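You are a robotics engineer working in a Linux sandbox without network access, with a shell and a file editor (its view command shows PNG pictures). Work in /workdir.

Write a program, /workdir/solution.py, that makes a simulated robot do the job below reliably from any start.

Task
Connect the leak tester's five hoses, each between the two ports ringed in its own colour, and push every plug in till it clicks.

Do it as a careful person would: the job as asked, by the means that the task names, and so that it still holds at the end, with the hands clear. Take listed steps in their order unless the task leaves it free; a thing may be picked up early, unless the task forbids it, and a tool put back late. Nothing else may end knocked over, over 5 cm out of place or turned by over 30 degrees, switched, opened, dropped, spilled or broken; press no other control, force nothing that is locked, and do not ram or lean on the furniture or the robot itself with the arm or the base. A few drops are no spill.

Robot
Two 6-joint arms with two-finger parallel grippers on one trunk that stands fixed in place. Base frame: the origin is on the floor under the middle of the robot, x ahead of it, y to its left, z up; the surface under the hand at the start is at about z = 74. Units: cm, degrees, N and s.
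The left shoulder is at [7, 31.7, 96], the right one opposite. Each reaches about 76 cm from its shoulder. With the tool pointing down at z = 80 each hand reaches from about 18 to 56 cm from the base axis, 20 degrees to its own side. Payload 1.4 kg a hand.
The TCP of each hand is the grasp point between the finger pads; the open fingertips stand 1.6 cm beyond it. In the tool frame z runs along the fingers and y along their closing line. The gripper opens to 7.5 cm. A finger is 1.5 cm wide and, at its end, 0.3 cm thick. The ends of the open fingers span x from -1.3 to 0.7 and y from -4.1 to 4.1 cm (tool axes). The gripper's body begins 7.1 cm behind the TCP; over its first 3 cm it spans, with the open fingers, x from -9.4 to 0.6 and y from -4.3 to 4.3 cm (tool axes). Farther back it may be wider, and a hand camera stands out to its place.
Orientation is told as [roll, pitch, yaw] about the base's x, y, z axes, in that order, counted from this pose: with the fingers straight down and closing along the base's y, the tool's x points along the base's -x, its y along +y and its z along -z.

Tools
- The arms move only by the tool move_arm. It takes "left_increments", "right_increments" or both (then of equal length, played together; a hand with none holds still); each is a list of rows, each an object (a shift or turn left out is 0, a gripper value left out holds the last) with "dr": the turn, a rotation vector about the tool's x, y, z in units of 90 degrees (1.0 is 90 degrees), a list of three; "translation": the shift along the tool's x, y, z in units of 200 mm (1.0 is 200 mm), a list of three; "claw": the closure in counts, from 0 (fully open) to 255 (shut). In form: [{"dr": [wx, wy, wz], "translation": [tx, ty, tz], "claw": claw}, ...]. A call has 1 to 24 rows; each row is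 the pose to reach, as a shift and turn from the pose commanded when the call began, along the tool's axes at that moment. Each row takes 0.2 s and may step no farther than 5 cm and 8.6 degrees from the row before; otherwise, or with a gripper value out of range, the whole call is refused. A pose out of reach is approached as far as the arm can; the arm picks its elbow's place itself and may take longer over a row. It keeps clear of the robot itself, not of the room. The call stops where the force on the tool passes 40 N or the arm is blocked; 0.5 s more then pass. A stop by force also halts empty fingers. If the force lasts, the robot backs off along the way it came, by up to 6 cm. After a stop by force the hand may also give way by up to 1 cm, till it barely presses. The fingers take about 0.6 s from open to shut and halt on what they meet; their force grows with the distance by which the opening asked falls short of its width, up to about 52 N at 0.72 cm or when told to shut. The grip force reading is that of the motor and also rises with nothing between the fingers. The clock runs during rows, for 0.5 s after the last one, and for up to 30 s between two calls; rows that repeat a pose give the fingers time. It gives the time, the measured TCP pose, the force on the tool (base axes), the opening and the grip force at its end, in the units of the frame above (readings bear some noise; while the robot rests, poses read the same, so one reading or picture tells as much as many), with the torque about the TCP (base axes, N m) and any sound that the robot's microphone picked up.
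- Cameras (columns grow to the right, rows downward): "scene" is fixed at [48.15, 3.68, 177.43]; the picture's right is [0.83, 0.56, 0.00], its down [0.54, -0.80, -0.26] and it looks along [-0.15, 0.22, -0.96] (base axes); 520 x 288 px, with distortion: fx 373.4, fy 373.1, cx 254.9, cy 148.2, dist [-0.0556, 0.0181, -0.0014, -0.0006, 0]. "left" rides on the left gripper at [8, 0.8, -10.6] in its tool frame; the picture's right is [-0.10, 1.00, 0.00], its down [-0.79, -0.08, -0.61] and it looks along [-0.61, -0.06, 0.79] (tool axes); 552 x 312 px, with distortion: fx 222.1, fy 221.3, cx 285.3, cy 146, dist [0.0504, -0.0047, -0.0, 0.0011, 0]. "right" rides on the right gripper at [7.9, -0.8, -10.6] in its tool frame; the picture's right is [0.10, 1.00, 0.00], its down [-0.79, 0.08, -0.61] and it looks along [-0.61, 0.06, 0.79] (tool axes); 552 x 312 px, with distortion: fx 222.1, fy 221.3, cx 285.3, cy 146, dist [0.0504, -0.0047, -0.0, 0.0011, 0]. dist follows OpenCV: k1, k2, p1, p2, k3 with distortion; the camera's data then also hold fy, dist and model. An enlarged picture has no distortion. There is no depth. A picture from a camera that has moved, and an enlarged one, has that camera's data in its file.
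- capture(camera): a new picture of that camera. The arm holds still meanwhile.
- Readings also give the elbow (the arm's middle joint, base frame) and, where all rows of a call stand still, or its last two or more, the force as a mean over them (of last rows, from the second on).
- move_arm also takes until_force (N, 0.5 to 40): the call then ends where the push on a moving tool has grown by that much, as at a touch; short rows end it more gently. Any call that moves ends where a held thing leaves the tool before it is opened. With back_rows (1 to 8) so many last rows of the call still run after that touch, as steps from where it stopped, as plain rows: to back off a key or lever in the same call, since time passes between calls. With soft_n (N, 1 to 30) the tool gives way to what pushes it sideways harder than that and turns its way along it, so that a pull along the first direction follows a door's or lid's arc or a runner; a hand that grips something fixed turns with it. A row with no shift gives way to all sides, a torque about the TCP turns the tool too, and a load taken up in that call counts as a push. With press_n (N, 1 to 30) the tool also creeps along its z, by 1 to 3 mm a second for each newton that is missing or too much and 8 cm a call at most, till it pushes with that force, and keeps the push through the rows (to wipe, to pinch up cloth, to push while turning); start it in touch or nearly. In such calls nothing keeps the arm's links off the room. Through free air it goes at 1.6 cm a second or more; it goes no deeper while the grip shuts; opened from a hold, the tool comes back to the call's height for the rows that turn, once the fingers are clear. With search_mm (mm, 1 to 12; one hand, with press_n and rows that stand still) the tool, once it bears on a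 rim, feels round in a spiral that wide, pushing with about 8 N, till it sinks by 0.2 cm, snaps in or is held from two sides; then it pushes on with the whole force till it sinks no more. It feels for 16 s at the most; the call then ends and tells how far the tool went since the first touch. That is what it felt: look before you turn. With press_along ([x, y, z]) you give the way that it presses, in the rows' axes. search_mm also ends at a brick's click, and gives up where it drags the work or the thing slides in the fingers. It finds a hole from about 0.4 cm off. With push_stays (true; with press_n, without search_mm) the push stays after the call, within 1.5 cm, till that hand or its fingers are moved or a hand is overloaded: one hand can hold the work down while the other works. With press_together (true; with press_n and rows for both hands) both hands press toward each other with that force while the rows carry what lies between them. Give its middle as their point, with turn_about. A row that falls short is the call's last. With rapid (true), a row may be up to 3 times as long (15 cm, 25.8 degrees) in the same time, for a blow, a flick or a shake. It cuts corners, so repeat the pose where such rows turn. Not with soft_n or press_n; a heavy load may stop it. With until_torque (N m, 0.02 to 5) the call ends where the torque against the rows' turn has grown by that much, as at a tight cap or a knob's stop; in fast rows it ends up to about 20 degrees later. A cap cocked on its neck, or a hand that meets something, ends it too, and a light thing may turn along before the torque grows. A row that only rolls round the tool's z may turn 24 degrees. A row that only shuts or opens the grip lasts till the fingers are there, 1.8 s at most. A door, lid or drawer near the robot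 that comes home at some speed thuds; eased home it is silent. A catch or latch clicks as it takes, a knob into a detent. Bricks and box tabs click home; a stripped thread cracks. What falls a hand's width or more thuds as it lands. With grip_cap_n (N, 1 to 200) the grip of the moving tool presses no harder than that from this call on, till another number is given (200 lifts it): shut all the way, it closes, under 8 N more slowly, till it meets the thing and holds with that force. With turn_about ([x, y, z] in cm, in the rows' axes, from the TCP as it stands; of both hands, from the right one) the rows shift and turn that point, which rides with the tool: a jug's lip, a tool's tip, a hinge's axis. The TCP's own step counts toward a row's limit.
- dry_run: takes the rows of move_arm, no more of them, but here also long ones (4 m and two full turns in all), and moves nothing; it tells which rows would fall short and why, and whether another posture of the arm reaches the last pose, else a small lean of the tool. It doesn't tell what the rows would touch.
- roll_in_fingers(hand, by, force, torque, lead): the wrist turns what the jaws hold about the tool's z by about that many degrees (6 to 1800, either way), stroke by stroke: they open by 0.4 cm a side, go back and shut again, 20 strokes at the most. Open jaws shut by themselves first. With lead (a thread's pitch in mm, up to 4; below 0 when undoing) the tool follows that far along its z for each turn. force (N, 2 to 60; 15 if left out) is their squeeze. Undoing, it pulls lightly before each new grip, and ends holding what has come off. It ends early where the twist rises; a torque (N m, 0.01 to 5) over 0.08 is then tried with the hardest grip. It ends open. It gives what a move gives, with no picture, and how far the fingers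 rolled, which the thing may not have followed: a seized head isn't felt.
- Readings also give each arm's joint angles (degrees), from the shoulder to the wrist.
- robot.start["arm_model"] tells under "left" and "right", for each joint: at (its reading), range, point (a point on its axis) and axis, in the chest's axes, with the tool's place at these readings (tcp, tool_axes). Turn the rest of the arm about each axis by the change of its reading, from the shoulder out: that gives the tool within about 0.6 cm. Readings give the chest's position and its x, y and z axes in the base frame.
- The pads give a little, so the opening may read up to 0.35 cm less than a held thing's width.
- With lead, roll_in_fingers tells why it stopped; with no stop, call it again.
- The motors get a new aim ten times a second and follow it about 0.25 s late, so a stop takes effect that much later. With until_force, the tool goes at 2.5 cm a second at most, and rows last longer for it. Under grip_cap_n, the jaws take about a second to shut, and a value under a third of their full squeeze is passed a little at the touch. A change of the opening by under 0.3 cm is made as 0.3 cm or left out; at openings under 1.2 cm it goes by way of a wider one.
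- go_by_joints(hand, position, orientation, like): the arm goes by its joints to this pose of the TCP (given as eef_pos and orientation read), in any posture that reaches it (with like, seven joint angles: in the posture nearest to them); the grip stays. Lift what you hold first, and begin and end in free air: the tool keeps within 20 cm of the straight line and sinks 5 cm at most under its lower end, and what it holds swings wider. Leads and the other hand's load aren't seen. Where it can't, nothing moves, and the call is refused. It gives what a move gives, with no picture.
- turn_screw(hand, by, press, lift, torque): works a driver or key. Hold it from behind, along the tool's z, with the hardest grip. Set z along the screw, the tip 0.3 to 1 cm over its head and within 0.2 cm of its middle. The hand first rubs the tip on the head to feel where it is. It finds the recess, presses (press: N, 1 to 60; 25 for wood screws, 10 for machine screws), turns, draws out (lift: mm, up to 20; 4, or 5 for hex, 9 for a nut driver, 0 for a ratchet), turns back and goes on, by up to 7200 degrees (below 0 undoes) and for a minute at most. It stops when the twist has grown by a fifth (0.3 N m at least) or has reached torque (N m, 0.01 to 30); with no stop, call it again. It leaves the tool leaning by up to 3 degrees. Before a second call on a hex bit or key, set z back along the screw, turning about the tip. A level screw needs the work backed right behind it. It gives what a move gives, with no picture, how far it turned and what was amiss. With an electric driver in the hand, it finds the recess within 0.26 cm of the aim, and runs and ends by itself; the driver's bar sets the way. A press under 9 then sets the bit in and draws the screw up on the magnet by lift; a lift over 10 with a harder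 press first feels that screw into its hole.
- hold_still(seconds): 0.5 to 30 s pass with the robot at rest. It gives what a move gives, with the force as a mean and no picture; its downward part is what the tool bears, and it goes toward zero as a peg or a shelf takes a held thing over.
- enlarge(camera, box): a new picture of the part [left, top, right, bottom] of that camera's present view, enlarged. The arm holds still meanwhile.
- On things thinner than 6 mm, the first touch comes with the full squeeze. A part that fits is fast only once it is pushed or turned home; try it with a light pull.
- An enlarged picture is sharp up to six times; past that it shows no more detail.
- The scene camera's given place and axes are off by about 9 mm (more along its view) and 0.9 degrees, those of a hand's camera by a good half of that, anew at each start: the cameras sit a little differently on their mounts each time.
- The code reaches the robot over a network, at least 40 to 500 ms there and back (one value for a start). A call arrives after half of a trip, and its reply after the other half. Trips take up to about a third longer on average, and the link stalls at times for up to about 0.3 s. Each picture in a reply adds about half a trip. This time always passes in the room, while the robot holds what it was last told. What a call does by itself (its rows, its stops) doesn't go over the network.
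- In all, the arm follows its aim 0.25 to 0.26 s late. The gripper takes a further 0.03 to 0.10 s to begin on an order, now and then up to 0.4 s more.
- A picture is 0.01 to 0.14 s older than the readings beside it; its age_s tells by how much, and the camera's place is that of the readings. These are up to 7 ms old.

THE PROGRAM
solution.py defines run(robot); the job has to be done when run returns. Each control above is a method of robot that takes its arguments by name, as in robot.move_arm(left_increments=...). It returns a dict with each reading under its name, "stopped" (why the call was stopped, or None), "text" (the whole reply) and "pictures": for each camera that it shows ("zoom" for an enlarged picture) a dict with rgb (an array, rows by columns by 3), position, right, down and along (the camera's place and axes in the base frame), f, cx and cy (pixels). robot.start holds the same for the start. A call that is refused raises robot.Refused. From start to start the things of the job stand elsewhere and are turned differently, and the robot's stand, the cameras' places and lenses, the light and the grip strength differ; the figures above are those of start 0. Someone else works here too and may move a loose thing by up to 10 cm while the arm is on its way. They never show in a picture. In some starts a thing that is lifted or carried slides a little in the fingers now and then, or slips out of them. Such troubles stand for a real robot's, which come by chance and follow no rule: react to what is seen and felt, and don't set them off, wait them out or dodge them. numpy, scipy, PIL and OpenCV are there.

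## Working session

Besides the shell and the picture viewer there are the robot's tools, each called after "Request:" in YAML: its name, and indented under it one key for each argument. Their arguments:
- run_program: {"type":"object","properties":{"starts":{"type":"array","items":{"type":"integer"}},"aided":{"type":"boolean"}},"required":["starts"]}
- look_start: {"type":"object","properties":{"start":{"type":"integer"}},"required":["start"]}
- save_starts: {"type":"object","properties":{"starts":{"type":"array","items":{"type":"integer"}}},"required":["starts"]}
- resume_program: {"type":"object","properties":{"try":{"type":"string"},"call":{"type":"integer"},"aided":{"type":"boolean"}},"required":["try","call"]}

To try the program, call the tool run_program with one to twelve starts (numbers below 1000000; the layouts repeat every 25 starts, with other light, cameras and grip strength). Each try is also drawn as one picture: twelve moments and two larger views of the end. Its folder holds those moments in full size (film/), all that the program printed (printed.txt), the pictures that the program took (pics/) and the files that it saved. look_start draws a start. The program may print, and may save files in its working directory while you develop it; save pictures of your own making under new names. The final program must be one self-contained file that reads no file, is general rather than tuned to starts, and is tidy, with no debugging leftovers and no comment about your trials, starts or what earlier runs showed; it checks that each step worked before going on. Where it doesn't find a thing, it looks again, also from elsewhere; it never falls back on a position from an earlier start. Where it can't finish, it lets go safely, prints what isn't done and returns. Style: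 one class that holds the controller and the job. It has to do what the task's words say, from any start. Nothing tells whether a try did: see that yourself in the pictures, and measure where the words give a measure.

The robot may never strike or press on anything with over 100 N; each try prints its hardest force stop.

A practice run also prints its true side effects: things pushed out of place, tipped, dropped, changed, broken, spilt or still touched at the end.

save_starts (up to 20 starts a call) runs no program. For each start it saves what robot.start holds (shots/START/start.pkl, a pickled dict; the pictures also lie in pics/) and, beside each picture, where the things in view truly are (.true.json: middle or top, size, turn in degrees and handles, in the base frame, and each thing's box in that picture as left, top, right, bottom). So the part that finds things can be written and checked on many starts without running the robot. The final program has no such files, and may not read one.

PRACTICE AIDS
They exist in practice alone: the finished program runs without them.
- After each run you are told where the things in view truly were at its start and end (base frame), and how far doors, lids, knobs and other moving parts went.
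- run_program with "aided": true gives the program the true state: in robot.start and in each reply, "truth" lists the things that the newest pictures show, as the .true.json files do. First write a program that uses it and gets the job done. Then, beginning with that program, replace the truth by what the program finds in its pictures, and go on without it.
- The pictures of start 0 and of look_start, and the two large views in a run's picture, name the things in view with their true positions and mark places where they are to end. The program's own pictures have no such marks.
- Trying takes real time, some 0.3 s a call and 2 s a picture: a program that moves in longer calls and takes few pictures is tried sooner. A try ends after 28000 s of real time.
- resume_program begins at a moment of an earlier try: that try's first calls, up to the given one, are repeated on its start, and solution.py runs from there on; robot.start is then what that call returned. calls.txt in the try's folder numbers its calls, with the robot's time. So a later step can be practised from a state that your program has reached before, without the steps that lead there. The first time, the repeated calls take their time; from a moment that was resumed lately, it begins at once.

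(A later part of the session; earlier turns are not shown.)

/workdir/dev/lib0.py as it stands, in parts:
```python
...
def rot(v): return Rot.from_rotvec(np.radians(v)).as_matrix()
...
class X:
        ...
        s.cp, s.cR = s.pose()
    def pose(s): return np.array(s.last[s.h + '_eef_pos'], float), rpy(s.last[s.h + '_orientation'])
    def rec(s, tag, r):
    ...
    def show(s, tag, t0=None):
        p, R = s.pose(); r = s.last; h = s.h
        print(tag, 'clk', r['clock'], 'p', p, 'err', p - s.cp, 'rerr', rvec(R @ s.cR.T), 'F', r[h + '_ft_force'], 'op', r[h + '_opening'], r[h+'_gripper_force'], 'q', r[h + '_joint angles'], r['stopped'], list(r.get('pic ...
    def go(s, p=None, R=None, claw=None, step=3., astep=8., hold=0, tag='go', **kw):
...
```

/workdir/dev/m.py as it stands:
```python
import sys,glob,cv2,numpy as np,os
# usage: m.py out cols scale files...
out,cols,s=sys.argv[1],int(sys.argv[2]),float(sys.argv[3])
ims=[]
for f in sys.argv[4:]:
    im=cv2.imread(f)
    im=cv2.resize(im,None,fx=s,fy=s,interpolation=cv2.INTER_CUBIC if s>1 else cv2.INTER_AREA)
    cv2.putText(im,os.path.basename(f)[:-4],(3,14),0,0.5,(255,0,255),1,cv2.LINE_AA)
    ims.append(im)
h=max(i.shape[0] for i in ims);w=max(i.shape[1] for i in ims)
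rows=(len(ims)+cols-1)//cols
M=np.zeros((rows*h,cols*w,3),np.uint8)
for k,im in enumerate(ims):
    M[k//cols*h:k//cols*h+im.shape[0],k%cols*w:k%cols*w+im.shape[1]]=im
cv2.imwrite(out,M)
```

Request:
run_program:
  starts: [2,13,8]
  aided: true

```text
start 2: the program ran to its end; ended at 62 s after 52 calls; force stops 0; side effects: none; picture: runs/005_start2/film.png
truly, at the start (base frame, cm): blue hose middle [51.1, 45.2, 74.4]; blue plug middle [51.8, 61.5, 74.7], turned 178.0 degrees; blue plug middle [50.6, 28.9, 74.7], turned -1.0 degrees; red hose middle [67.5, 36.1, 74.7]; red plug middle [69.6, 52.3, 74.7], turned -13.0 degrees; red plug middle [66.6, 19.8, 74.7], turned -179.0 degrees; white hose middle [67.7, 47.8, 74.4]; white plug middle [61.8, 63.1, 74.7], turned 19.0 degrees; white plug middle [73.5, 32.6, 74.7], turned -159.0 degrees; green hose middle [57.2, 23.4, 74.4]; green plug middle [54.6, 39.5, 74.7], turned 4.0 degrees; green plug middle [61.8, 7.8, 74.7], turned -159.0 degrees; yellow hose middle [61.9, 14.9, 74.4]; yellow plug middle [56.8, 30.4, 74.7], turned -162.0 degrees; yellow plug middle [67.6, -0.4, 74.7], turned 20.0 degrees; leak tester middle [35.2, 33.7, 76.8], turned -90.0 degrees
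truly, at the end (base frame, cm): blue hose middle [51.1, 45.2, 74.4]; blue plug middle [51.8, 61.5, 74.7], turned 178.0 degrees; blue plug middle [50.6, 28.9, 74.7], turned -1.0 degrees; red hose middle [67.5, 36.1, 74.7]; red plug middle [69.6, 52.3, 74.7], turned -13.0 degrees; red plug middle [66.6, 19.8, 74.7], turned -179.0 degrees; white hose middle [67.7, 47.8, 74.4]; white plug middle [61.8, 63.1, 74.7], turned 19.0 degrees; white plug middle [73.5, 32.6, 74.7], turned -159.0 degrees; green hose middle [57.2, 23.4, 74.4]; green plug middle [54.6, 39.5, 74.7], turned 4.0 degrees; green plug middle [61.8, 7.8, 74.7], turned -159.0 degrees; yellow hose middle [61.9, 14.9, 74.4]; yellow plug middle [56.8, 30.4, 74.7], turned -162.0 degrees; yellow plug middle [67.6, -0.4, 74.7], turned 20.0 degrees; leak tester middle [35.2, 33.7, 76.8], turned -90.0 degrees
2, 3) 1.3
go clk 31.4 p [48.9  19.79 89.65] err [-0.1  -0.21 -0.35] rerr [ 0.   0.8 -0.3] F [1.2, 0.2, 1.1] op 7.5 0.0 q [7.7, 39.0, 0.0, 71.3, 70.5, 89.9, 97.4] None [] 2.4
zoom (315, 552, 3) 1.7
go clk 33.6 p [43.04 24.84 89.64] err [ 0.04 -0.16 -0.36] rerr [-0.1   0.82  0.28] F [1.5, -0.3, -0.8] op 7.5 0.0 q [12.3, 28.0, 0.0, 88.1, 70.5, 114.1, 103.8] None [] 2.0
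zoom (315, 552, 3) 1.5
go clk 37.5 p [33.07 35.   91.74] err [ 0.07  0.   -0.26] rerr [ 0.2  0.2 -0. ] F [0.9, -0.4, -0.4] op 7.5 0.1 q [-8.9, 11.9, 0.0, 105.8, 62.5, 90.2, -8.9] None [] 3.5
zoom (315, 552, 3) 2.5
go clk 40.0 p [33.02 34.91 89.78] err [ 0.02 -0.09 -0.22] rerr [-0.    0.42  0.6 ] F [1.2, 0.8, -0.2] op 7.5 0.1 q [-3.5, 10.0, 0.0, 112.8, 57.7, 90.0, -47.9] None [] 2.5
zoom (315, 552, 3) 1.9
go clk 42.7 p [33.12 34.98 89.88] err [ 0.12 -0.02 -0.12] rerr [-0.   0.3  0.3] F [1.4, -0.3, 0.3] op 7.5 0.0 q [-1.3, 3.3, 0.0, 120.0, 57.0, 90.0, -91.0] None [] 2.4
zoom (315, 552, 3) 3.0
go clk 44.9 p [32.98 35.   90.13] err [-0.02  0.    0.13] rerr [-0.5 -0.7  0.2] F [-2.0, -0.5, -0.1] op 7.5 0.1 q [-1.3, 24.6, 0.0, 97.6, 82.2, 90.0, -91.1] None [] 2.0
zoom (315, 552, 3) 3.4
go clk 47.1 p [33.07 35.02 89.89] err [ 0.07  0.02 -0.11] rerr [ 0.2   0.66 -0.24] F [1.1, 0.9, -0.6] op 7.5 0.0 q [-13.4, 6.1, 0.0, 115.8, 63.6, 71.0, -104.5] None [] 2.3
zoom (315, 552, 3) 2.0
go clk 49.3 p [42.86 35.06 90.16] err [-0.14  0.06  0.16] rerr [-0.4 -0.3 -0.2] F [-0.9, 0.1, -0.9] op 7.5 0.1 q [-1.2, 22.9, 0.0, 94.9, 61.9, 89.6, -91.4] None [] 2.3
zoom (315, 552, 3) 2.5
go clk 51.5 p [52.97 34.78 90.4 ] err [-0.03 -0.22  0.4 ] rerr [-0.4 -0.6 -0.1] F [-1.8, -0.6, 0.1] op 7.5 0.0 q [-0.6, 47.5, 0.0, 54.8, 77.0, 89.6, -90.7] None [] 2.5
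zoom (315, 552, 3) 1.5
go clk 54.1 p [48.76 49.81 89.32] err [-0.24 -0.19 -0.68] rerr [-0.4  0.8  0.1] F [0.3, -0.6, -0.4] op 7.5 0.0 q [-19.8, 45.0, 0.0, 61.7, 74.2, 89.9, -109.7] None [] 2.5
zoom (315, 552, 3) 1.5
go clk 56.4 p [43.11 44.91 89.65] err [ 0.11 -0.09 -0.35] rerr [0.3  0.64 0.11] F [-0.3, -0.6, 0.3] op 7.5 0.1 q [-25.6, 36.8, 0.0, 74.4, 80.5, 68.1, -117.6] None [] 2.2
zoom (315, 552, 3) 2.5
go clk 60.2 p [31.12 35.05 89.81] err [ 0.12  0.05 -0.19] rerr [-0.2  0.2 -0.2] F [1.3, 0.0, 0.4] op 7.5 0.0 q [-9.8, 9.1, 0.0, 113.7, 57.4, 89.8, -10.0] None [] 3.7
zoom (315, 552, 3) 1.5
go clk 62.0 p [30.86 34.99 95.52] err [-0.14 -0.01 -0.48] rerr [-0.3  0.8  0. ] F [-0.8, 1.2, 0.3] op 7.5 0.1 q [-9.8, 6.4, 0.0, 103.6, 70.8, 89.8, -9.8] None [] 1.9
zoom (315, 552, 3) 1.9

start 13: the program ran to its end; ended at 65 s after 52 calls; force stops 0; side effects: none; picture: runs/005_start13/film.png
truly, at the start (base frame, cm): blue hose middle [50.5, 40.6, 74.4]; blue plug middle [50.8, 56.8, 74.7], turned -1.0 degrees; blue plug middle [50.2, 24.2, 74.7], turned 178.0 degrees; red hose middle [63.3, 47.8, 74.4]; red plug middle [57.8, 63.2, 74.7], turned 20.0 degrees; red plug middle [68.8, 32.5, 74.7], turned -161.0 degrees; white hose middle [68.7, 43.6, 74.4]; white plug middle [63.8, 59.2, 74.7], turned 18.0 degrees; white plug middle [73.6, 28.1, 74.7], turned -167.0 degrees; green hose middle [50.5, 0.8, 74.4]; green plug middle [54.6, 16.6, 74.7], turned -14.0 degrees; green plug middle [46.3, -15.0, 74.7], turned 161.0 degrees; yellow hose middle [64.9, 12.8, 74.4]; yellow plug middle [64.3, 29.1, 74.7], turned 2.0 degrees; yellow plug middle [65.5, -3.5, 74.7], turned -178.0 degrees; hand nut middle [40.8, -29.2, 90.9], turned -90.0 degrees
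truly, at the end (base frame, cm): blue hose middle [50.5, 40.6, 74.4]; blue plug middle [50.8, 56.8, 74.7], turned -1.0 degrees; blue plug middle [50.2, 24.2, 74.7], turned 178.0 degrees; red hose middle [63.3, 47.8, 74.4]; red plug middle [57.8, 63.2, 74.7], turned 20.0 degrees; red plug middle [68.8, 32.5, 74.7], turned -161.0 degrees; white hose middle [68.7, 43.6, 74.4]; white plug middle [63.8, 59.2, 74.7], turned 18.0 degrees; white plug middle [73.6, 28.1, 74.7], turned -167.0 degrees; green hose middle [50.5, 0.8, 74.4]; green plug middle [54.6, 16.6, 74.7], turned -14.0 degrees; green plug middle [46.3, -15.0, 74.7], turned 161.0 degrees; yellow hose middle [64.9, 12.8, 74.4]; yellow plug middle [64.3, 29.1, 74.7], turned 2.0 degrees; yellow plug middle [65.5, -3.5, 74.7], turned -178.0 degrees; hand nut middle [40.8, -29.2, 90.9], turned -90.0 degrees
oom (315, 552, 3) 1.2
go clk 32.5 p [48.8  20.09 89.57] err [-0.2   0.09 -0.43] rerr [ 0.1  0.9 -0.1] F [1.5, -0.2, 0.5] op 7.5 0.0 q [7.3, 38.7, 0.0, 71.9, 70.3, 90.0, 97.3] None [] 2.3
zoom (315, 552, 3) 0.9
go clk 34.8 p [43.   25.13 89.55] err [ 0.    0.13 -0.45] rerr [-0.1   0.82 -0.22] F [1.8, -0.2, 0.4] op 7.5 0.0 q [11.9, 27.6, 0.0, 88.9, 69.7, 114.2, 102.9] None [] 2.0
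zoom (315, 552, 3) 1.3
go clk 38.6 p [33.02 35.01 91.62] err [ 0.02  0.01 -0.38] rerr [0.2 0.4 0.3] F [-0.3, 0.2, -0.1] op 7.5 0.1 q [-8.9, 12.1, 0.0, 105.9, 62.3, 90.3, -8.6] None [] 3.5
zoom (315, 552, 3) 1.2
go clk 41.4 p [32.97 34.98 89.81] err [-0.03 -0.02 -0.19] rerr [-0.    0.57  0.7 ] F [1.1, 0.8, -1.0] op 7.5 0.0 q [-3.6, 9.9, 0.0, 112.8, 57.9, 90.0, -47.9] None [] 2.7
zoom (315, 552, 3) 2.8
go clk 44.1 p [33.06 35.09 89.81] err [ 0.06  0.09 -0.19] rerr [-0.   0.5  0.8] F [0.3, -0.1, 0.3] op 7.5 0.0 q [-1.4, 3.5, 0.0, 120.0, 57.1, 90.0, -90.6] None [] 2.9
zoom (315, 552, 3) 2.3
go clk 46.4 p [33.02 34.97 90.06] err [ 0.02 -0.03  0.06] rerr [-0.1 -0.8  0.4] F [0.1, 0.8, 0.2] op 7.5 0.1 q [-1.1, 24.5, 0.0, 97.8, 81.8, 90.2, -90.7] None [] 2.2
zoom (315, 552, 3) 3.8
go clk 48.7 p [33.02 35.05 89.96] err [ 0.02  0.05 -0.04] rerr [ 0.4   0.57 -0.  ] F [0.3, -0.1, 0.2] op 7.5 0.0 q [-13.4, 5.8, 0.0, 116.0, 63.5, 71.1, -104.2] None [] 2.8
zoom (315, 552, 3) 2.1
go clk 51.1 p [42.84 34.93 90.1 ] err [-0.16 -0.07  0.1 ] rerr [-0.4 -0.5 -0.2] F [-1.2, 0.4, 0.0] op 7.5 0.1 q [-1.0, 22.7, 0.0, 95.3, 61.6, 89.6, -91.2] None [] 2.5
zoom (315, 552, 3) 1.6
go clk 53.4 p [53.12 35.11 90.28] err [0.12 0.11 0.28] rerr [-0.4 -0.7 -0.2] F [-1.8, 0.0, 0.0] op 7.5 0.1 q [-1.0, 47.9, 0.0, 54.4, 76.9, 89.6, -91.2] None [] 2.2
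zoom (315, 552, 3) 2.6
go clk 56.2 p [48.64 49.91 89.61] err [-0.36 -0.09 -0.39] rerr [-0.4  0.7  0.2] F [-0.1, 0.3, -0.2] op 7.5 0.1 q [-20.0, 44.6, 0.0, 61.7, 74.5, 89.9, -109.8] None [] 2.9
zoom (315, 552, 3) 1.5
go clk 58.6 p [43.05 44.82 89.57] err [ 0.05 -0.18 -0.43] rerr [0.2  0.82 0.32] F [1.8, 1.1, -0.4] op 7.5 0.0 q [-25.6, 36.9, 0.0, 74.6, 80.5, 68.0, -117.3] None [] 2.1
zoom (315, 552, 3) 2.4
go clk 62.5 p [31.04 34.84 89.92] err [ 0.04 -0.16 -0.08] rerr [-0.3  0.1 -0.2] F [1.0, 0.6, -0.2] op 7.5 0.0 q [-9.5, 8.7, 0.0, 113.8, 57.5, 89.7, -9.6] None [] 3.9
zoom (315, 552, 3) 1.4
go clk 64.4 p [30.55 34.74 95.82] err [-0.45 -0.26 -0.18] rerr [-0.4  0.5 -0.2] F [-0.6, 0.3, -0.4] op 7.5 0.1 q [-9.4, 5.4, 0.0, 104.0, 71.2, 89.7, -9.6] None [] 1.6
zoom (315, 552, 3) 2.2

start 8: the program ran to its end; ended at 56 s after 52 calls; force stops 0; side effects: none; picture: runs/005_start8/film.png
truly, at the start (base frame, cm): blue hose middle [60.0, -6.2, 74.4]; blue plug middle [60.0, 10.1, 74.7], turned 0.0 degrees; blue plug middle [60.0, -22.5, 74.7], turned 180.0 degrees; red hose middle [63.4, -7.4, 74.4]; red plug middle [63.4, 8.9, 74.7], turned 0.0 degrees; red plug middle [63.4, -23.7, 74.7], turned 180.0 degrees; white hose middle [72.3, -24.1, 74.8]; white plug middle [77.4, -8.8, 74.7], turned -12.0 degrees; white plug middle [64.3, -38.2, 74.7], turned 146.0 degrees; green hose middle [54.4, -46.8, 74.4]; green plug middle [57.4, -30.8, 74.7], turned -11.0 degrees; green plug middle [51.2, -62.8, 74.7], turned 169.0 degrees; yellow hose middle [73.5, -37.5, 74.4]; yellow plug middle [72.6, -21.3, 74.7], turned 7.0 degrees; yellow plug middle [72.3, -53.7, 74.7], turned 171.0 degrees; leak tester middle [42.6, -28.1, 76.9], turned -90.0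 degrees
truly, at the end (base frame, cm): blue hose middle [60.0, -6.2, 74.4]; blue plug middle [60.0, 10.1, 74.7], turned 0.0 degrees; blue plug middle [60.0, -22.5, 74.7], turned 180.0 degrees; red hose middle [63.4, -7.4, 74.4]; red plug middle [63.4, 8.9, 74.7], turned 0.0 degrees; red plug middle [63.4, -23.7, 74.7], turned 180.0 degrees; white hose middle [72.3, -24.1, 74.8]; white plug middle [77.4, -8.8, 74.7], turned -12.0 degrees; white plug middle [64.3, -38.2, 74.7], turned 146.0 degrees; green hose middle [54.4, -46.8, 74.4]; green plug middle [57.4, -30.8, 74.7], turned -11.0 degrees; green plug middle [51.2, -62.8, 74.7], turned 169.0 degrees; yellow hose middle [73.5, -37.5, 74.4]; yellow plug middle [72.6, -21.3, 74.7], turned 7.0 degrees; yellow plug middle [72.3, -53.7, 74.7], turned 171.0 degrees; leak tester middle [42.6, -28.1, 76.9], turned -90.0 degrees
47 -0.01 -1.35] rerr [-0.21 -5.3  -0.29] F [0.4, -0.1, 0.3] op 7.5 0.1 q [-10.3, 48.9, 0.0, 56.6, 69.2, 89.2, -100.0] None [] 2.3
zoom (315, 552, 3) 1.0
go clk 30.2 p [ 48.87 -37.98  88.36] err [-4.13  0.02 -1.64] rerr [-0.1  -5.35 -0.29] F [-0.1, -1.3, -0.2] op 7.5 0.1 q [-14.9, 37.5, 0.0, 76.2, 67.9, 64.6, -106.2] None [] 1.5
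zoom (315, 552, 3) 1.5
go clk 33.8 p [ 38.91 -28.02  89.38] err [-4.09 -0.02 -2.62] rerr [ 0.51 -6.1   0.23] F [0.9, -0.2, 0.1] op 7.5 0.0 q [2.9, 19.0, 0.0, 101.3, 53.5, 89.8, 2.7] None [] 2.8
zoom (315, 552, 3) 1.2
go clk 36.2 p [ 38.82 -27.95  87.35] err [-4.18  0.05 -2.65] rerr [-0.11 -5.66  0.74] F [0.8, 0.6, -0.8] op 7.5 0.0 q [-1.7, 18.2, 0.0, 107.7, 48.4, 89.9, 42.6] None [] 2.5
zoom (315, 552, 3) 2.2
go clk 38.6 p [ 38.88 -27.96  87.43] err [-4.12  0.04 -2.57] rerr [-0.17 -5.8   0.51] F [1.8, 0.1, 0.2] op 7.5 0.0 q [-4.3, 12.3, 0.0, 115.9, 46.0, 89.7, 85.3] None [] 2.6
zoom (315, 552, 3) 1.8
go clk 40.6 p [ 38.84 -28.06  87.82] err [-4.16 -0.06 -2.18] rerr [ 0.49 -7.   -0.13] F [-1.3, 0.6, 0.2] op 7.5 0.0 q [-3.9, 32.8, 0.0, 88.4, 76.8, 90.7, 86.2] None [] 1.9
zoom (315, 552, 3) 1.9
go clk 42.6 p [ 38.88 -27.95  87.49] err [-4.12  0.05 -2.51] rerr [ 0.32 -5.56  0.3 ] F [1.2, 0.2, 0.4] op 7.5 0.0 q [6.4, 12.6, 0.0, 114.1, 50.0, 110.2, 96.5] None [] 1.8
zoom (315, 552, 3) 2.5
go clk 44.5 p [ 48.7  -28.13  88.92] err [-4.3  -0.13 -1.08] rerr [-0.31 -7.   -0.08] F [-1.5, 0.6, -0.6] op 7.5 0.1 q [-3.5, 30.4, 0.0, 87.1, 55.6, 89.9, 86.6] None [] 2.2
zoom (315, 552, 3) 1.6
go clk 46.5 p [ 58.51 -28.36  90.3 ] err [-4.49 -0.36  0.3 ] rerr [-0.19 -6.9   0.11] F [-1.4, 0.2, 0.4] op 7.5 0.1 q [-3.1, 61.0, 0.0, 30.5, 81.6, 89.8, 86.8] None [] 3.0
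zoom (315, 552, 3) 1.2
go clk 48.9 p [ 54.6  -12.95  88.64] err [-4.4   0.05 -1.36] rerr [ 0.22 -5.3   0.39] F [0.6, 0.5, 0.4] op 7.5 0.1 q [15.0, 52.2, 0.0, 50.8, 71.8, 91.2, 104.5] None [] 2.3
zoom (315, 552, 3) 1.9
go clk 50.9 p [ 48.56 -18.11  88.26] err [-4.44 -0.11 -1.74] rerr [ 0.29 -5.63  0.4 ] F [0.8, 0.7, 0.5] op 7.5 0.1 q [20.0, 40.1, 0.0, 72.0, 71.5, 115.1, 111.6] None [] 2.5
zoom (315, 552, 3) 1.5
go clk 54.5 p [ 37.05 -28.04  87.17] err [-3.95 -0.04 -2.83] rerr [-0.32 -6.1  -0.32] F [1.0, -0.3, -0.8] op 7.5 0.0 q [3.5, 16.9, 0.0, 109.6, 47.5, 90.7, 3.8] None [] 4.0
zoom (315, 552, 3) 1.6
go clk 56.1 p [ 35.97 -28.06  92.92] err [-5.03 -0.06 -3.08] rerr [-0.31 -5.4  -0.21] F [-0.2, 0.6, -1.6] op 7.5 0.0 q [3.5, 11.7, 0.0, 102.6, 60.3, 90.7, 3.8] None [] 1.5
zoom (315, 552, 3) 1.4
```

```bash
cd /workdir; cat > dev/t1.py <<'E'
import pickle,numpy as np
L=pickle.load(open('runs/005_start8/log.pkl','rb'))
for i,(tag,r,cp,cR) in enumerate(L):
    if tag=='go':
        e=np.array(r['right_eef_pos'])-cp
        extra={k:v for k,v in r.items() if not k.startswith(('left','right','chest')) and k not in('text','truth','pictures','clock')}
        print(i,e.round(1),extra, [l for l in r['text'].split('\n') if not l.startswith(('left','right','chest','clock'))])
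        if abs(e[0])>3: break
E
python3 dev/t1.py; cd runs/005_start13/pics; python3 ../../../dev/m.py /workdir/tmp/a.png 5 0.7 *zoom.png
```

```text
1 [-0.2 -0.   0.1] {'stopped': None} []
3 [0.1 0.  0.5] {'stopped': None} []
5 [-0.1  0.2  0.2] {'stopped': None} []
7 [-0.1  0.1  0.2] {'stopped': None} []
9 [-0.3  0.1 -0.6] {'stopped': None} []
11 [-0.2 -0.  -0.2] {'stopped': None} []
13 [-2.2  0.1 -1.7] {'stopped': None} []
15 [-1.9 -0.1 -2.2] {'stopped': None} []
17 [-1.9 -0.  -2.2] {'stopped': None} []
19 [-2.   0.  -1.8] {'stopped': None} []
21 [-1.8  0.  -2.2] {'stopped': None} []
23 [-2.   0.  -0.8] {'stopped': None} []
25 [-4.4  0.2  0.4] {'stopped': None} []
```

View /workdir/tmp/a.png

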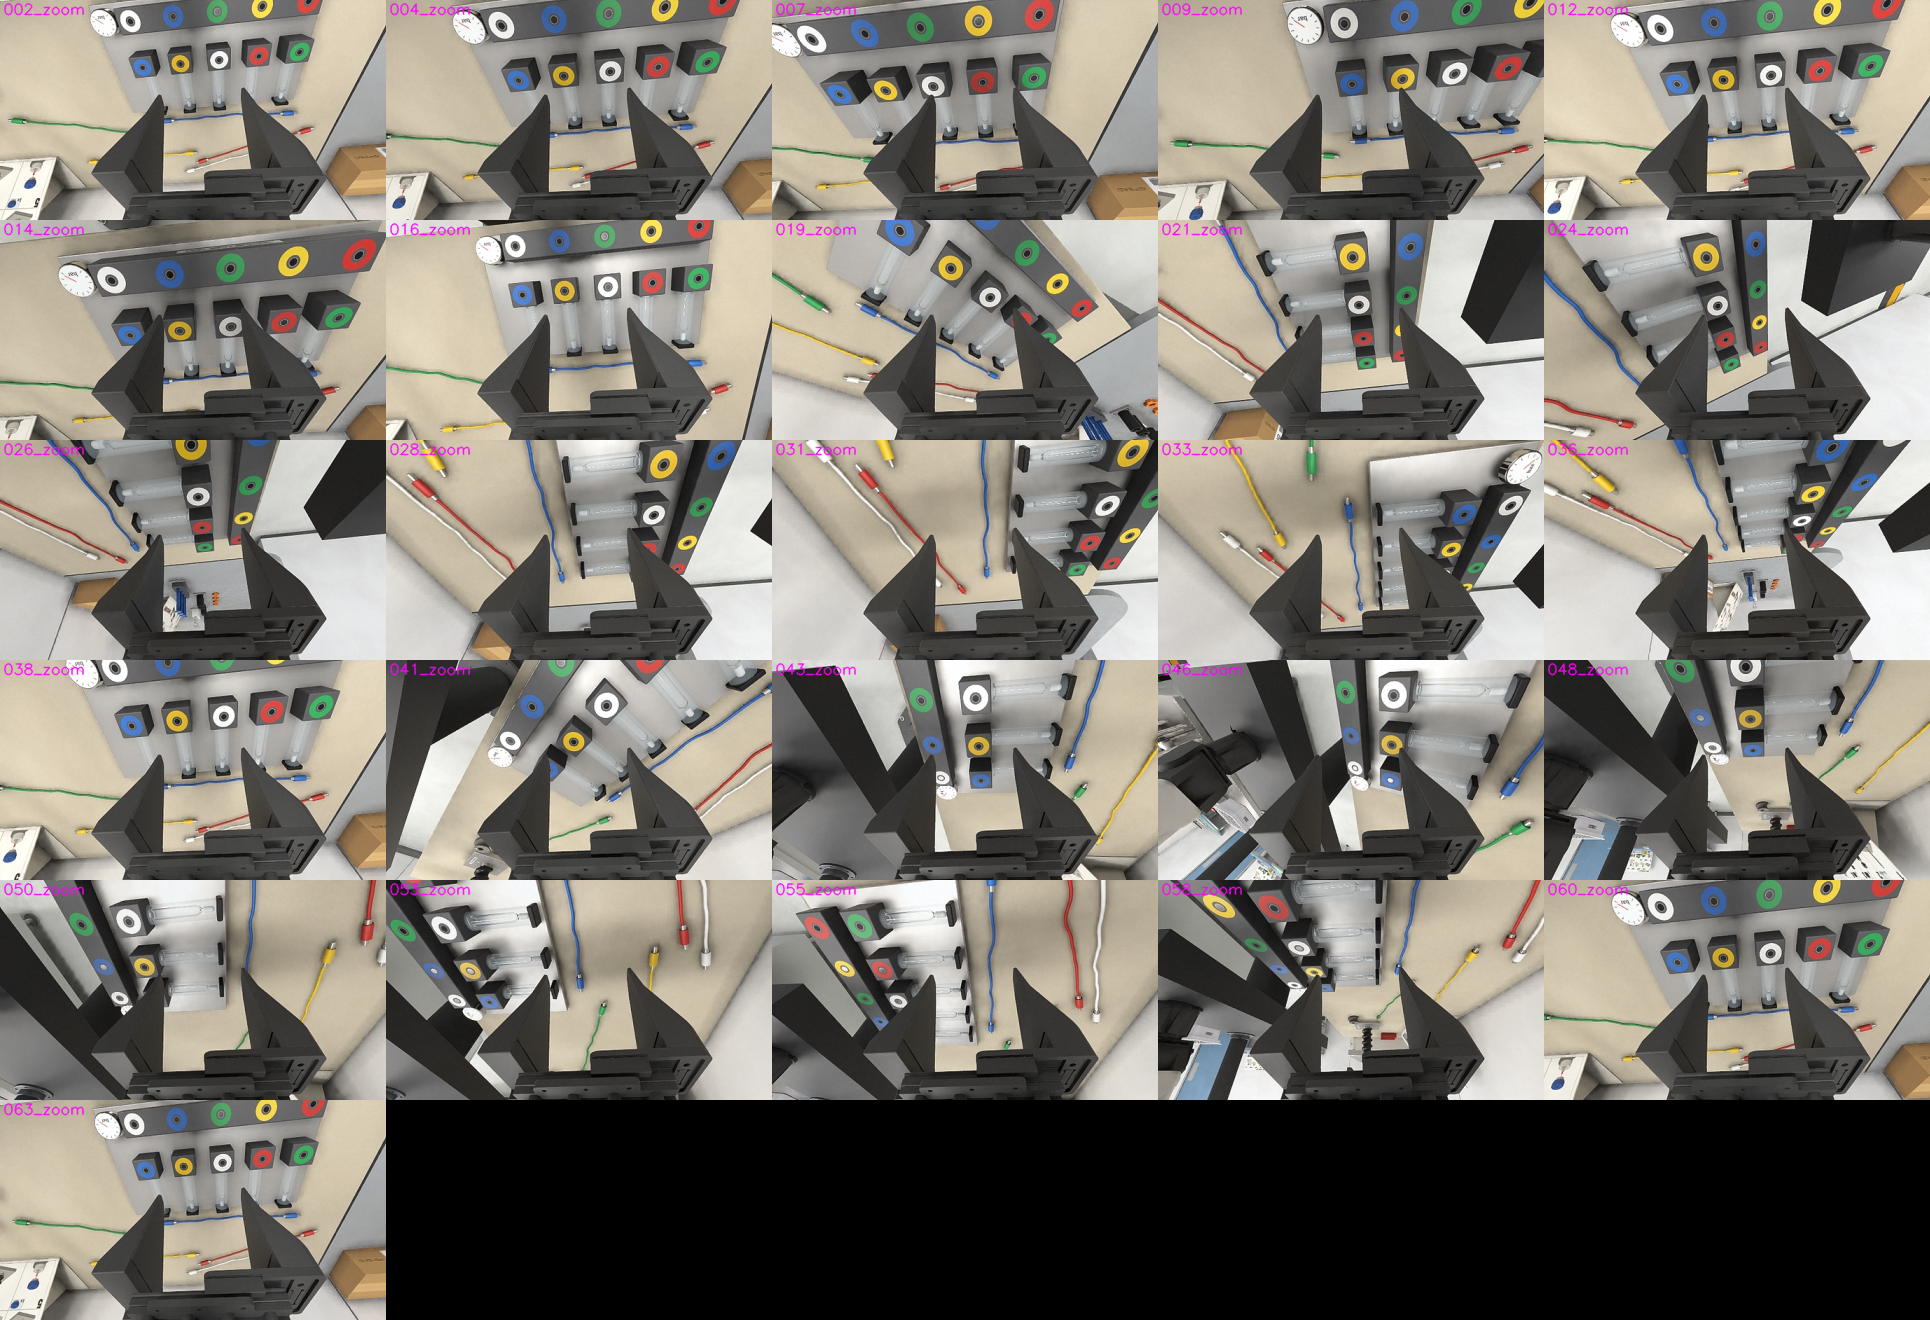

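```bash
cd /workdir; cat > dev/rings.py <<'E'
import numpy as np, cv2
COL=['red','yellow','green','blue','white']
def colour_of(rgb):
    r,g,b=[float(v) for v in rgb]
    mx,mn=max(r,g,b),min(r,g,b)
    if (mx-mn)/mx<0.22: return 'white'
    h=cv2.cvtColor(np.uint8([[[r,g,b]]]),cv2.COLOR_RGB2HSV)[0,0,0]*2
    if h<22 or h>330: return 'red'
    if h<75: return 'yellow'
    if h<180: return 'green'
    return 'blue'
def find_rings(rgb):
    im=cv2.GaussianBlur(rgb.astype(np.float32),(0,0),0.7)
    r,g,b=im[...,0],im[...,1],im[...,2]
    s=r+g+b+30
    maps={'red':(r-np.maximum(g,b))/s,'yellow':(np.minimum(r,g)-b)/s,'green':(g-np.maximum(r,b))/s,'blue':(b-r)/s,'white':im.min(2)/255}
    th={'red':[0.13,0.08],'yellow':[0.13,0.09],'green':[0.06,0.035],'blue':[0.13,0.08],'white':[0.55,0.45,0.65,0.35,0.75]}
    out=[]
    for c,m in maps.items():
        for t in th[c]:
            cs,h=cv2.findContours((m>t).astype(np.uint8),cv2.RETR_CCOMP,cv2.CHAIN_APPROX_NONE)
            for k,cn in enumerate(cs):
                if h[0,k,3]>=0 or h[0,k,2]<0 or len(cn)<16: continue
                A=cv2.contourArea(cn)
                (x,y),(a,bb),ang=cv2.fitEllipse(cn)
                if A<40 or abs(A/(np.pi*a*bb/4)-1)>0.06 or min(a,bb)<0.3*max(a,bb): continue
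                hole=0;j=h[0,k,2]
                while j>=0: hole=max(hole,cv2.contourArea(cs[j]));j=h[0,j,0]
                if not 0.08<hole/A<0.45: continue
                if any(np.hypot(x-o[1],y-o[2])<4 for o in out): continue
                mk=np.zeros(m.shape,np.uint8);cv2.drawContours(mk,[cn],0,1,-1)
                if colour_of(np.median(im[(mk>0)&(m>t)],0))!=c: continue
                out.append((c,x,y,a,bb,ang))
    return out
E
cat > dev/t2.py <<'E'
import sys;sys.path.insert(0,'dev')
from lib0 import *; from rings import *
L=pickle.load(open('runs/005_start2/log.pkl','rb'))
for i,(tag,r,cp,cR) in enumerate(L):
    if tag=='zoom':
        pic=r['pictures']['zoom']; R=find_rings(pic['rgb'])
        s=''
        for c,x,y,a,b,ang in sorted(R):
            d=pic['along']+pic['right']*(x-pic['cx'])/pic['f']+pic['down']*(y-pic['cy'])/pic['f']
            P=pic['position']+d*(79.2-pic['position'][2])/d[2]
            s+=f' {c[0]}({P[0]:.1f},{P[1]:.1f})'
        print(i,pic['f'],pic['cx'],pic['cy'],s)
print(pic['right'],pic['position'])
E
python3 dev/t2.py
```

```text
2 228.3 285.0 147.4  b(33.8,22.7) b(26.6,30.3) g(27.0,37.0) g(35.9,51.3) r(35.3,43.9) r(28.0,51.0) w(26.3,23.7) w(34.8,36.7) y(34.3,29.6) y(27.4,44.0)
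4 228.3 285.0 147.4  b(33.6,22.5) b(26.4,30.1) g(26.8,36.8) g(35.8,51.2) r(35.2,43.7) r(27.9,50.8) w(26.0,23.6) w(34.6,36.4) y(34.1,29.4) y(27.3,43.7)
6 228.3 285.0 147.4  b(32.3,23.7) b(25.4,31.3) g(25.8,37.6) r(34.0,43.6) r(26.6,51.0) w(25.0,25.3) w(33.4,36.7) y(32.8,30.1) y(26.2,44.2)
8 228.3 285.0 147.4  b(34.4,21.6) b(26.9,29.0) g(27.3,35.9) r(36.0,43.6) w(26.5,22.3) w(35.5,36.1) y(34.9,28.7) y(27.8,42.9)
10 228.3 285.0 147.4  b(33.5,22.5) b(26.3,30.1) g(26.7,36.8) g(35.7,51.2) r(35.1,43.7) r(27.5,50.8) w(25.9,23.6) w(34.6,36.4) y(34.0,29.3) y(27.1,43.7)
12 228.3 285.0 147.4  b(33.4,22.2) b(26.0,29.8) g(26.5,36.5) g(36.0,51.2) r(27.4,50.6) w(25.6,23.4) w(34.6,36.1) y(26.9,43.4)
14 228.3 285.0 147.4  b(33.3,22.6) b(26.6,30.2) g(27.0,36.8) g(35.2,50.6) r(34.7,43.4) r(27.8,50.4) w(26.2,23.7) w(34.2,36.3) y(33.7,29.4) y(27.4,43.6)
16 228.3 285.0 147.4  g(26.4,36.8) r(27.1,51.0) w(34.0,36.8) y(33.5,29.7) y(26.8,43.8)
18 228.3 285.0 147.4  g(34.3,51.8) g(26.2,36.6) r(33.9,44.1) r(26.8,50.9) w(33.5,36.7) w(26.0,29.9) y(33.2,29.8)
20 228.3 285.0 147.4  g(34.1,50.8) g(26.3,36.2) r(33.7,43.4) w(33.3,36.2) y(32.9,29.4) y(26.7,43.1)
22 228.3 285.0 147.4  g(34.5,52.4) g(26.3,36.4) r(34.1,44.4) w(33.7,36.7) y(26.6,43.6)
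24 228.3 285.0 147.4  g(26.9,36.8) w(33.6,36.9) y(27.0,43.7)
26 228.3 285.0 147.4  g(34.2,51.7) r(34.1,44.2) w(33.9,37.0) y(27.9,43.8)
28 228.3 285.0 147.4  b(34.1,22.3) b(28.1,28.8) g(28.3,35.6) w(27.9,22.1) y(34.3,29.4)
30 228.3 285.0 147.4  b(26.9,28.9) g(27.2,35.9) w(33.9,37.1) y(33.6,29.6) y(27.4,43.0)
32 228.3 285.0 147.4  b(33.6,22.6) g(35.6,51.3) r(35.1,43.8) w(34.6,36.5) y(34.1,29.5)
34 228.3 285.0 147.4  b(26.9,29.9) g(27.3,36.5) r(35.4,43.0) w(26.6,23.4) w(34.9,35.7) y(34.4,28.7)
36 228.3 285.0 147.4  b(27.2,29.5) b(33.9,21.3) g(27.4,36.1) w(26.9,23.0) w(34.7,35.2) y(34.4,28.1)
38 228.3 285.0 147.4  b(27.2,29.6) b(33.5,21.3) g(27.6,36.2) w(34.4,35.2) y(33.7,28.2)
40 228.3 285.0 147.4  b(27.1,30.2) b(33.8,21.9) g(27.3,36.7) w(26.9,23.9) w(34.5,35.5) y(34.2,28.5)
42 228.3 285.0 147.4  b(27.9,30.2) g(28.0,36.7) w(27.7,23.8) w(34.6,35.8)
44 228.3 285.0 147.4  b(29.0,30.7) b(34.7,23.0) g(29.1,37.2) w(35.0,36.4) w(29.0,24.5) y(34.9,29.6)
46 228.3 285.0 147.4  g(34.2,50.6) g(28.0,38.7) y(27.9,44.9)
48 228.3 285.0 147.4  b(27.9,32.8) g(27.9,38.7) w(34.0,36.9) y(27.8,44.8)
50 228.3 285.0 147.4  b(33.5,22.4) b(26.3,30.0) g(26.7,36.7) g(35.8,51.1) r(35.2,43.5) r(27.8,50.7) w(25.9,23.5) w(34.6,36.2) y(34.0,29.2) y(27.2,43.6)
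52 228.3 285.0 147.4  b(33.7,22.7) b(26.5,30.3) g(26.9,37.0) g(35.8,51.3) r(35.3,43.8) r(27.9,51.0) w(26.2,23.7) w(34.7,36.6) y(34.2,29.6) y(27.4,44.0)
[ 0.1   1.   -0.01] [ 23.15  35.86 106.26]/workdir/dev/rings.py:7: RuntimeWarning: overflow encountered in scalar multiply
  h=cv2.cvtColor(np.uint8([[[r,g,b]]]),cv2.COLOR_RGB2HSV)[0,0,0]*2
```

```bash
cd /workdir; sed -i 's/h=cv2.cvtColor(np.uint8(\[\[\[r,g,b\]\]\]),cv2.COLOR_RGB2HSV)\[0,0,0\]\*2/h=int(cv2.cvtColor(np.uint8([[[r,g,b]]]),cv2.COLOR_RGB2HSV)[0,0,0])*2/' dev/rings.py
cat > dev/t3.py <<'E'
import sys;sys.path.insert(0,'dev')
from lib0 import *; from rings import *
from scipy.optimize import least_squares
from scipy import ndimage as ndi
MAN=['white','blue','green','yellow','red'];BLK=['blue','yellow','white','red','green']
def camR(pic):
    R=np.stack([pic['right'],pic['down'],pic['along']],1);u,_,v=np.linalg.svd(R);return u@v
def edge_pts(rgb,e):
    c,x,y,a,b,ang=e; t=np.linspace(0,2*np.pi,40,endpoint=False);A=np.radians(ang)
    d=np.stack([a/2*np.cos(t)*np.cos(A)-b/2*np.sin(t)*np.sin(A),a/2*np.cos(t)*np.sin(A)+b/2*np.sin(t)*np.cos(A)],1)
    n=d/np.linalg.norm(d,axis=1)[:,None]; s=np.linspace(-2.5,2.5,21)
    P=np.array([x,y])+d[:,None]+n[:,None]*s[None,:,None]
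    V=np.stack([ndi.map_coordinates(rgb[...,k].astype(float),[P[...,1],P[...,0]],order=1,mode='nearest') for k in range(3)],-1)
    i,o=np.median(V[:,0],0),np.median(V[:,-1],0)
    f=((V-o)@(i-o))/((i-o)@(i-o))
    ok=(abs(f[:,0]-1)<.2)&(abs(f[:,-1])<.2)
    off=np.trapezoid(f,s,axis=1)-2.5
    return (np.array([x,y])+d+n*off[:,None])[ok]
D=[]
for st,hand,c0,yaw in [(2,'left',(35.2,33.7),0),(13,'left',(34.5,36.7),0),(8,'right',(42.6,-28.1),0)]:
    L=pickle.load(open(f'runs/005_start{st}/log.pkl','rb'))
    for i,(tag,r,cp,cR) in enumerate(L):
        if tag=='go': last=r
        if tag=='start': s0=r
        if tag=='zoom':
            pic=r['pictures']['zoom']; obs=[]
            for e in find_rings(pic['rgb']):
                c,x,y=e[:3]
                d=pic['along']+pic['right']*(x-pic['cx'])/pic['f']+pic['down']*(y-pic['cy'])/pic['f']
                P=pic['position']+d*(79.2-pic['position'][2])/d[2]
                row=int(P[0]>c0[0]-4.3); k=(MAN,BLK)[row].index(c)
                if abs(P[1]-(c0[1]+2.5+7*(k-2)))>4: continue
                ep=edge_pts(pic['rgb'],e)
                if len(ep)>20: obs.append((row*5+k,ep))
            if len(obs)>=4 and len({o[0]//5 for o in obs})==2: D.append(dict(st=st,i=i,hand=hand,pic={k:v for k,v in pic.items() if k!='rgb'},obs=obs,q=last[hand+'_joint angles'],p=last[hand+'_eef_pos'],o=last[hand+'_orientation'],c0=c0,model=s0['arm_model'][hand]))
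pickle.dump(D,open('tmp/D.pkl','wb'))
print(len(D))
def res_img(d,pose,G,rad):
    R=rot(pose[:3])@camR(d['pic']);C=d['pic']['position']-[d['c0'][0]-8,d['c0'][1]+2.5,79.2]+pose[3:];pic=d['pic'];out=[]
    for k,ep in d['obs']:
        ray=np.c_[(ep[:,0]-pic['cx'])/pic['f'],(ep[:,1]-pic['cy'])/pic['f'],np.ones(len(ep))]@R.T
        t=(G[k,2]-C[2])/ray[:,2];P=C+ray*t[:,None]
        out.append((np.linalg.norm(P[:,:2]-G[k,:2],axis=1)-rad[k])*pic['f']/t)
    return np.concatenate(out)
G0=np.array([[0,7*(k-2),0] for k in range(5)]+[[7.7,7*(k-2),0.4] for k in range(5)],float)
for st in (2,13,8):
    DD=[d for d in D if d['st']==st]
    def cent(d,pose):
        R=rot(pose[:3])@camR(d['pic']);C=d['pic']['position']-[d['c0'][0]-8,d['c0'][1]+2.5,79.2]+pose[3:];pic=d['pic']
        X=(G0[[o[0] for o in d['obs']]]-C)@R
        return (X[:,:2]/X[:,2:]*pic['f']+[pic['cx'],pic['cy']]-np.array([o[1].mean(0) for o in d['obs']])).ravel()
    P0=[least_squares(lambda p:cent(d,p),np.zeros(6)).x for d in DD]
    def f(v):
        G=G0+v[:30].reshape(10,3);rad=1.7+v[30:40]
        fix=np.r_[v[[0,1,2,12,13,14,17]],v[17]-v[17]][:6]*1000
        return np.concatenate([res_img(d,v[40+6*j:46+6*j],G,rad) for j,d in enumerate(DD)]+[fix,[(v[17]-0)*0.01]])
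    s=least_squares(f,np.r_[np.zeros(40),np.ravel(P0)],loss='soft_l1',f_scale=.3,max_nfev=25)
    print(st,np.std(s.fun));print(np.c_[G0+s.x[:30].reshape(10,3),1.7+s.x[30:40]])
E
time python3 dev/t3.py
```

```text
69
2 1.274843655126493
[[  0.07 -14.03  -0.     1.62]
 [  0.07  -7.07   0.     1.63]
 [  0.02  -0.02  -0.04   1.62]
 [ -0.02   7.01  -0.06   1.63]
 [ -0.    14.     0.     1.62]
 [  7.74 -14.09   0.45   1.62]
 [  7.69  -7.08   0.46   1.62]
 [  7.68  -0.01   0.39   1.65]
 [  7.64   7.08   0.39   1.62]
 [  7.61  14.16   0.39   1.62]]
13 0.7969029364389336
[[  0.   -14.     0.     1.62]
 [  0.01  -6.98   0.04   1.63]
 [ -0.03   0.06   0.02   1.62]
 [ -0.03   7.08  -0.01   1.62]
 [ -0.    14.     0.     1.61]
 [  7.62 -14.     0.41   1.6 ]
 [  7.62  -6.96   0.38   1.61]
 [  7.62   0.02   0.39   1.61]
 [  7.59   7.05   0.36   1.6 ]
 [  7.59  14.09   0.32   1.6 ]]
8 0.186014467342445
[[ -0.   -14.     0.     1.61]
 [ -0.    -7.     0.02   1.6 ]
 [ -0.01   0.02   0.02   1.6 ]
 [ -0.     7.02  -0.     1.61]
 [  0.    14.    -0.     1.61]
 [  7.49 -13.98   1.02   1.61]
 [  7.48  -6.99   1.02   1.61]
 [  7.48   0.02   1.01   1.61]
 [  7.49   7.     0.99   1.6 ]
 [  7.49  14.     0.97   1.61]]
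real	0m51.577s
user	1m3.509s
sys	0m0.493s
```

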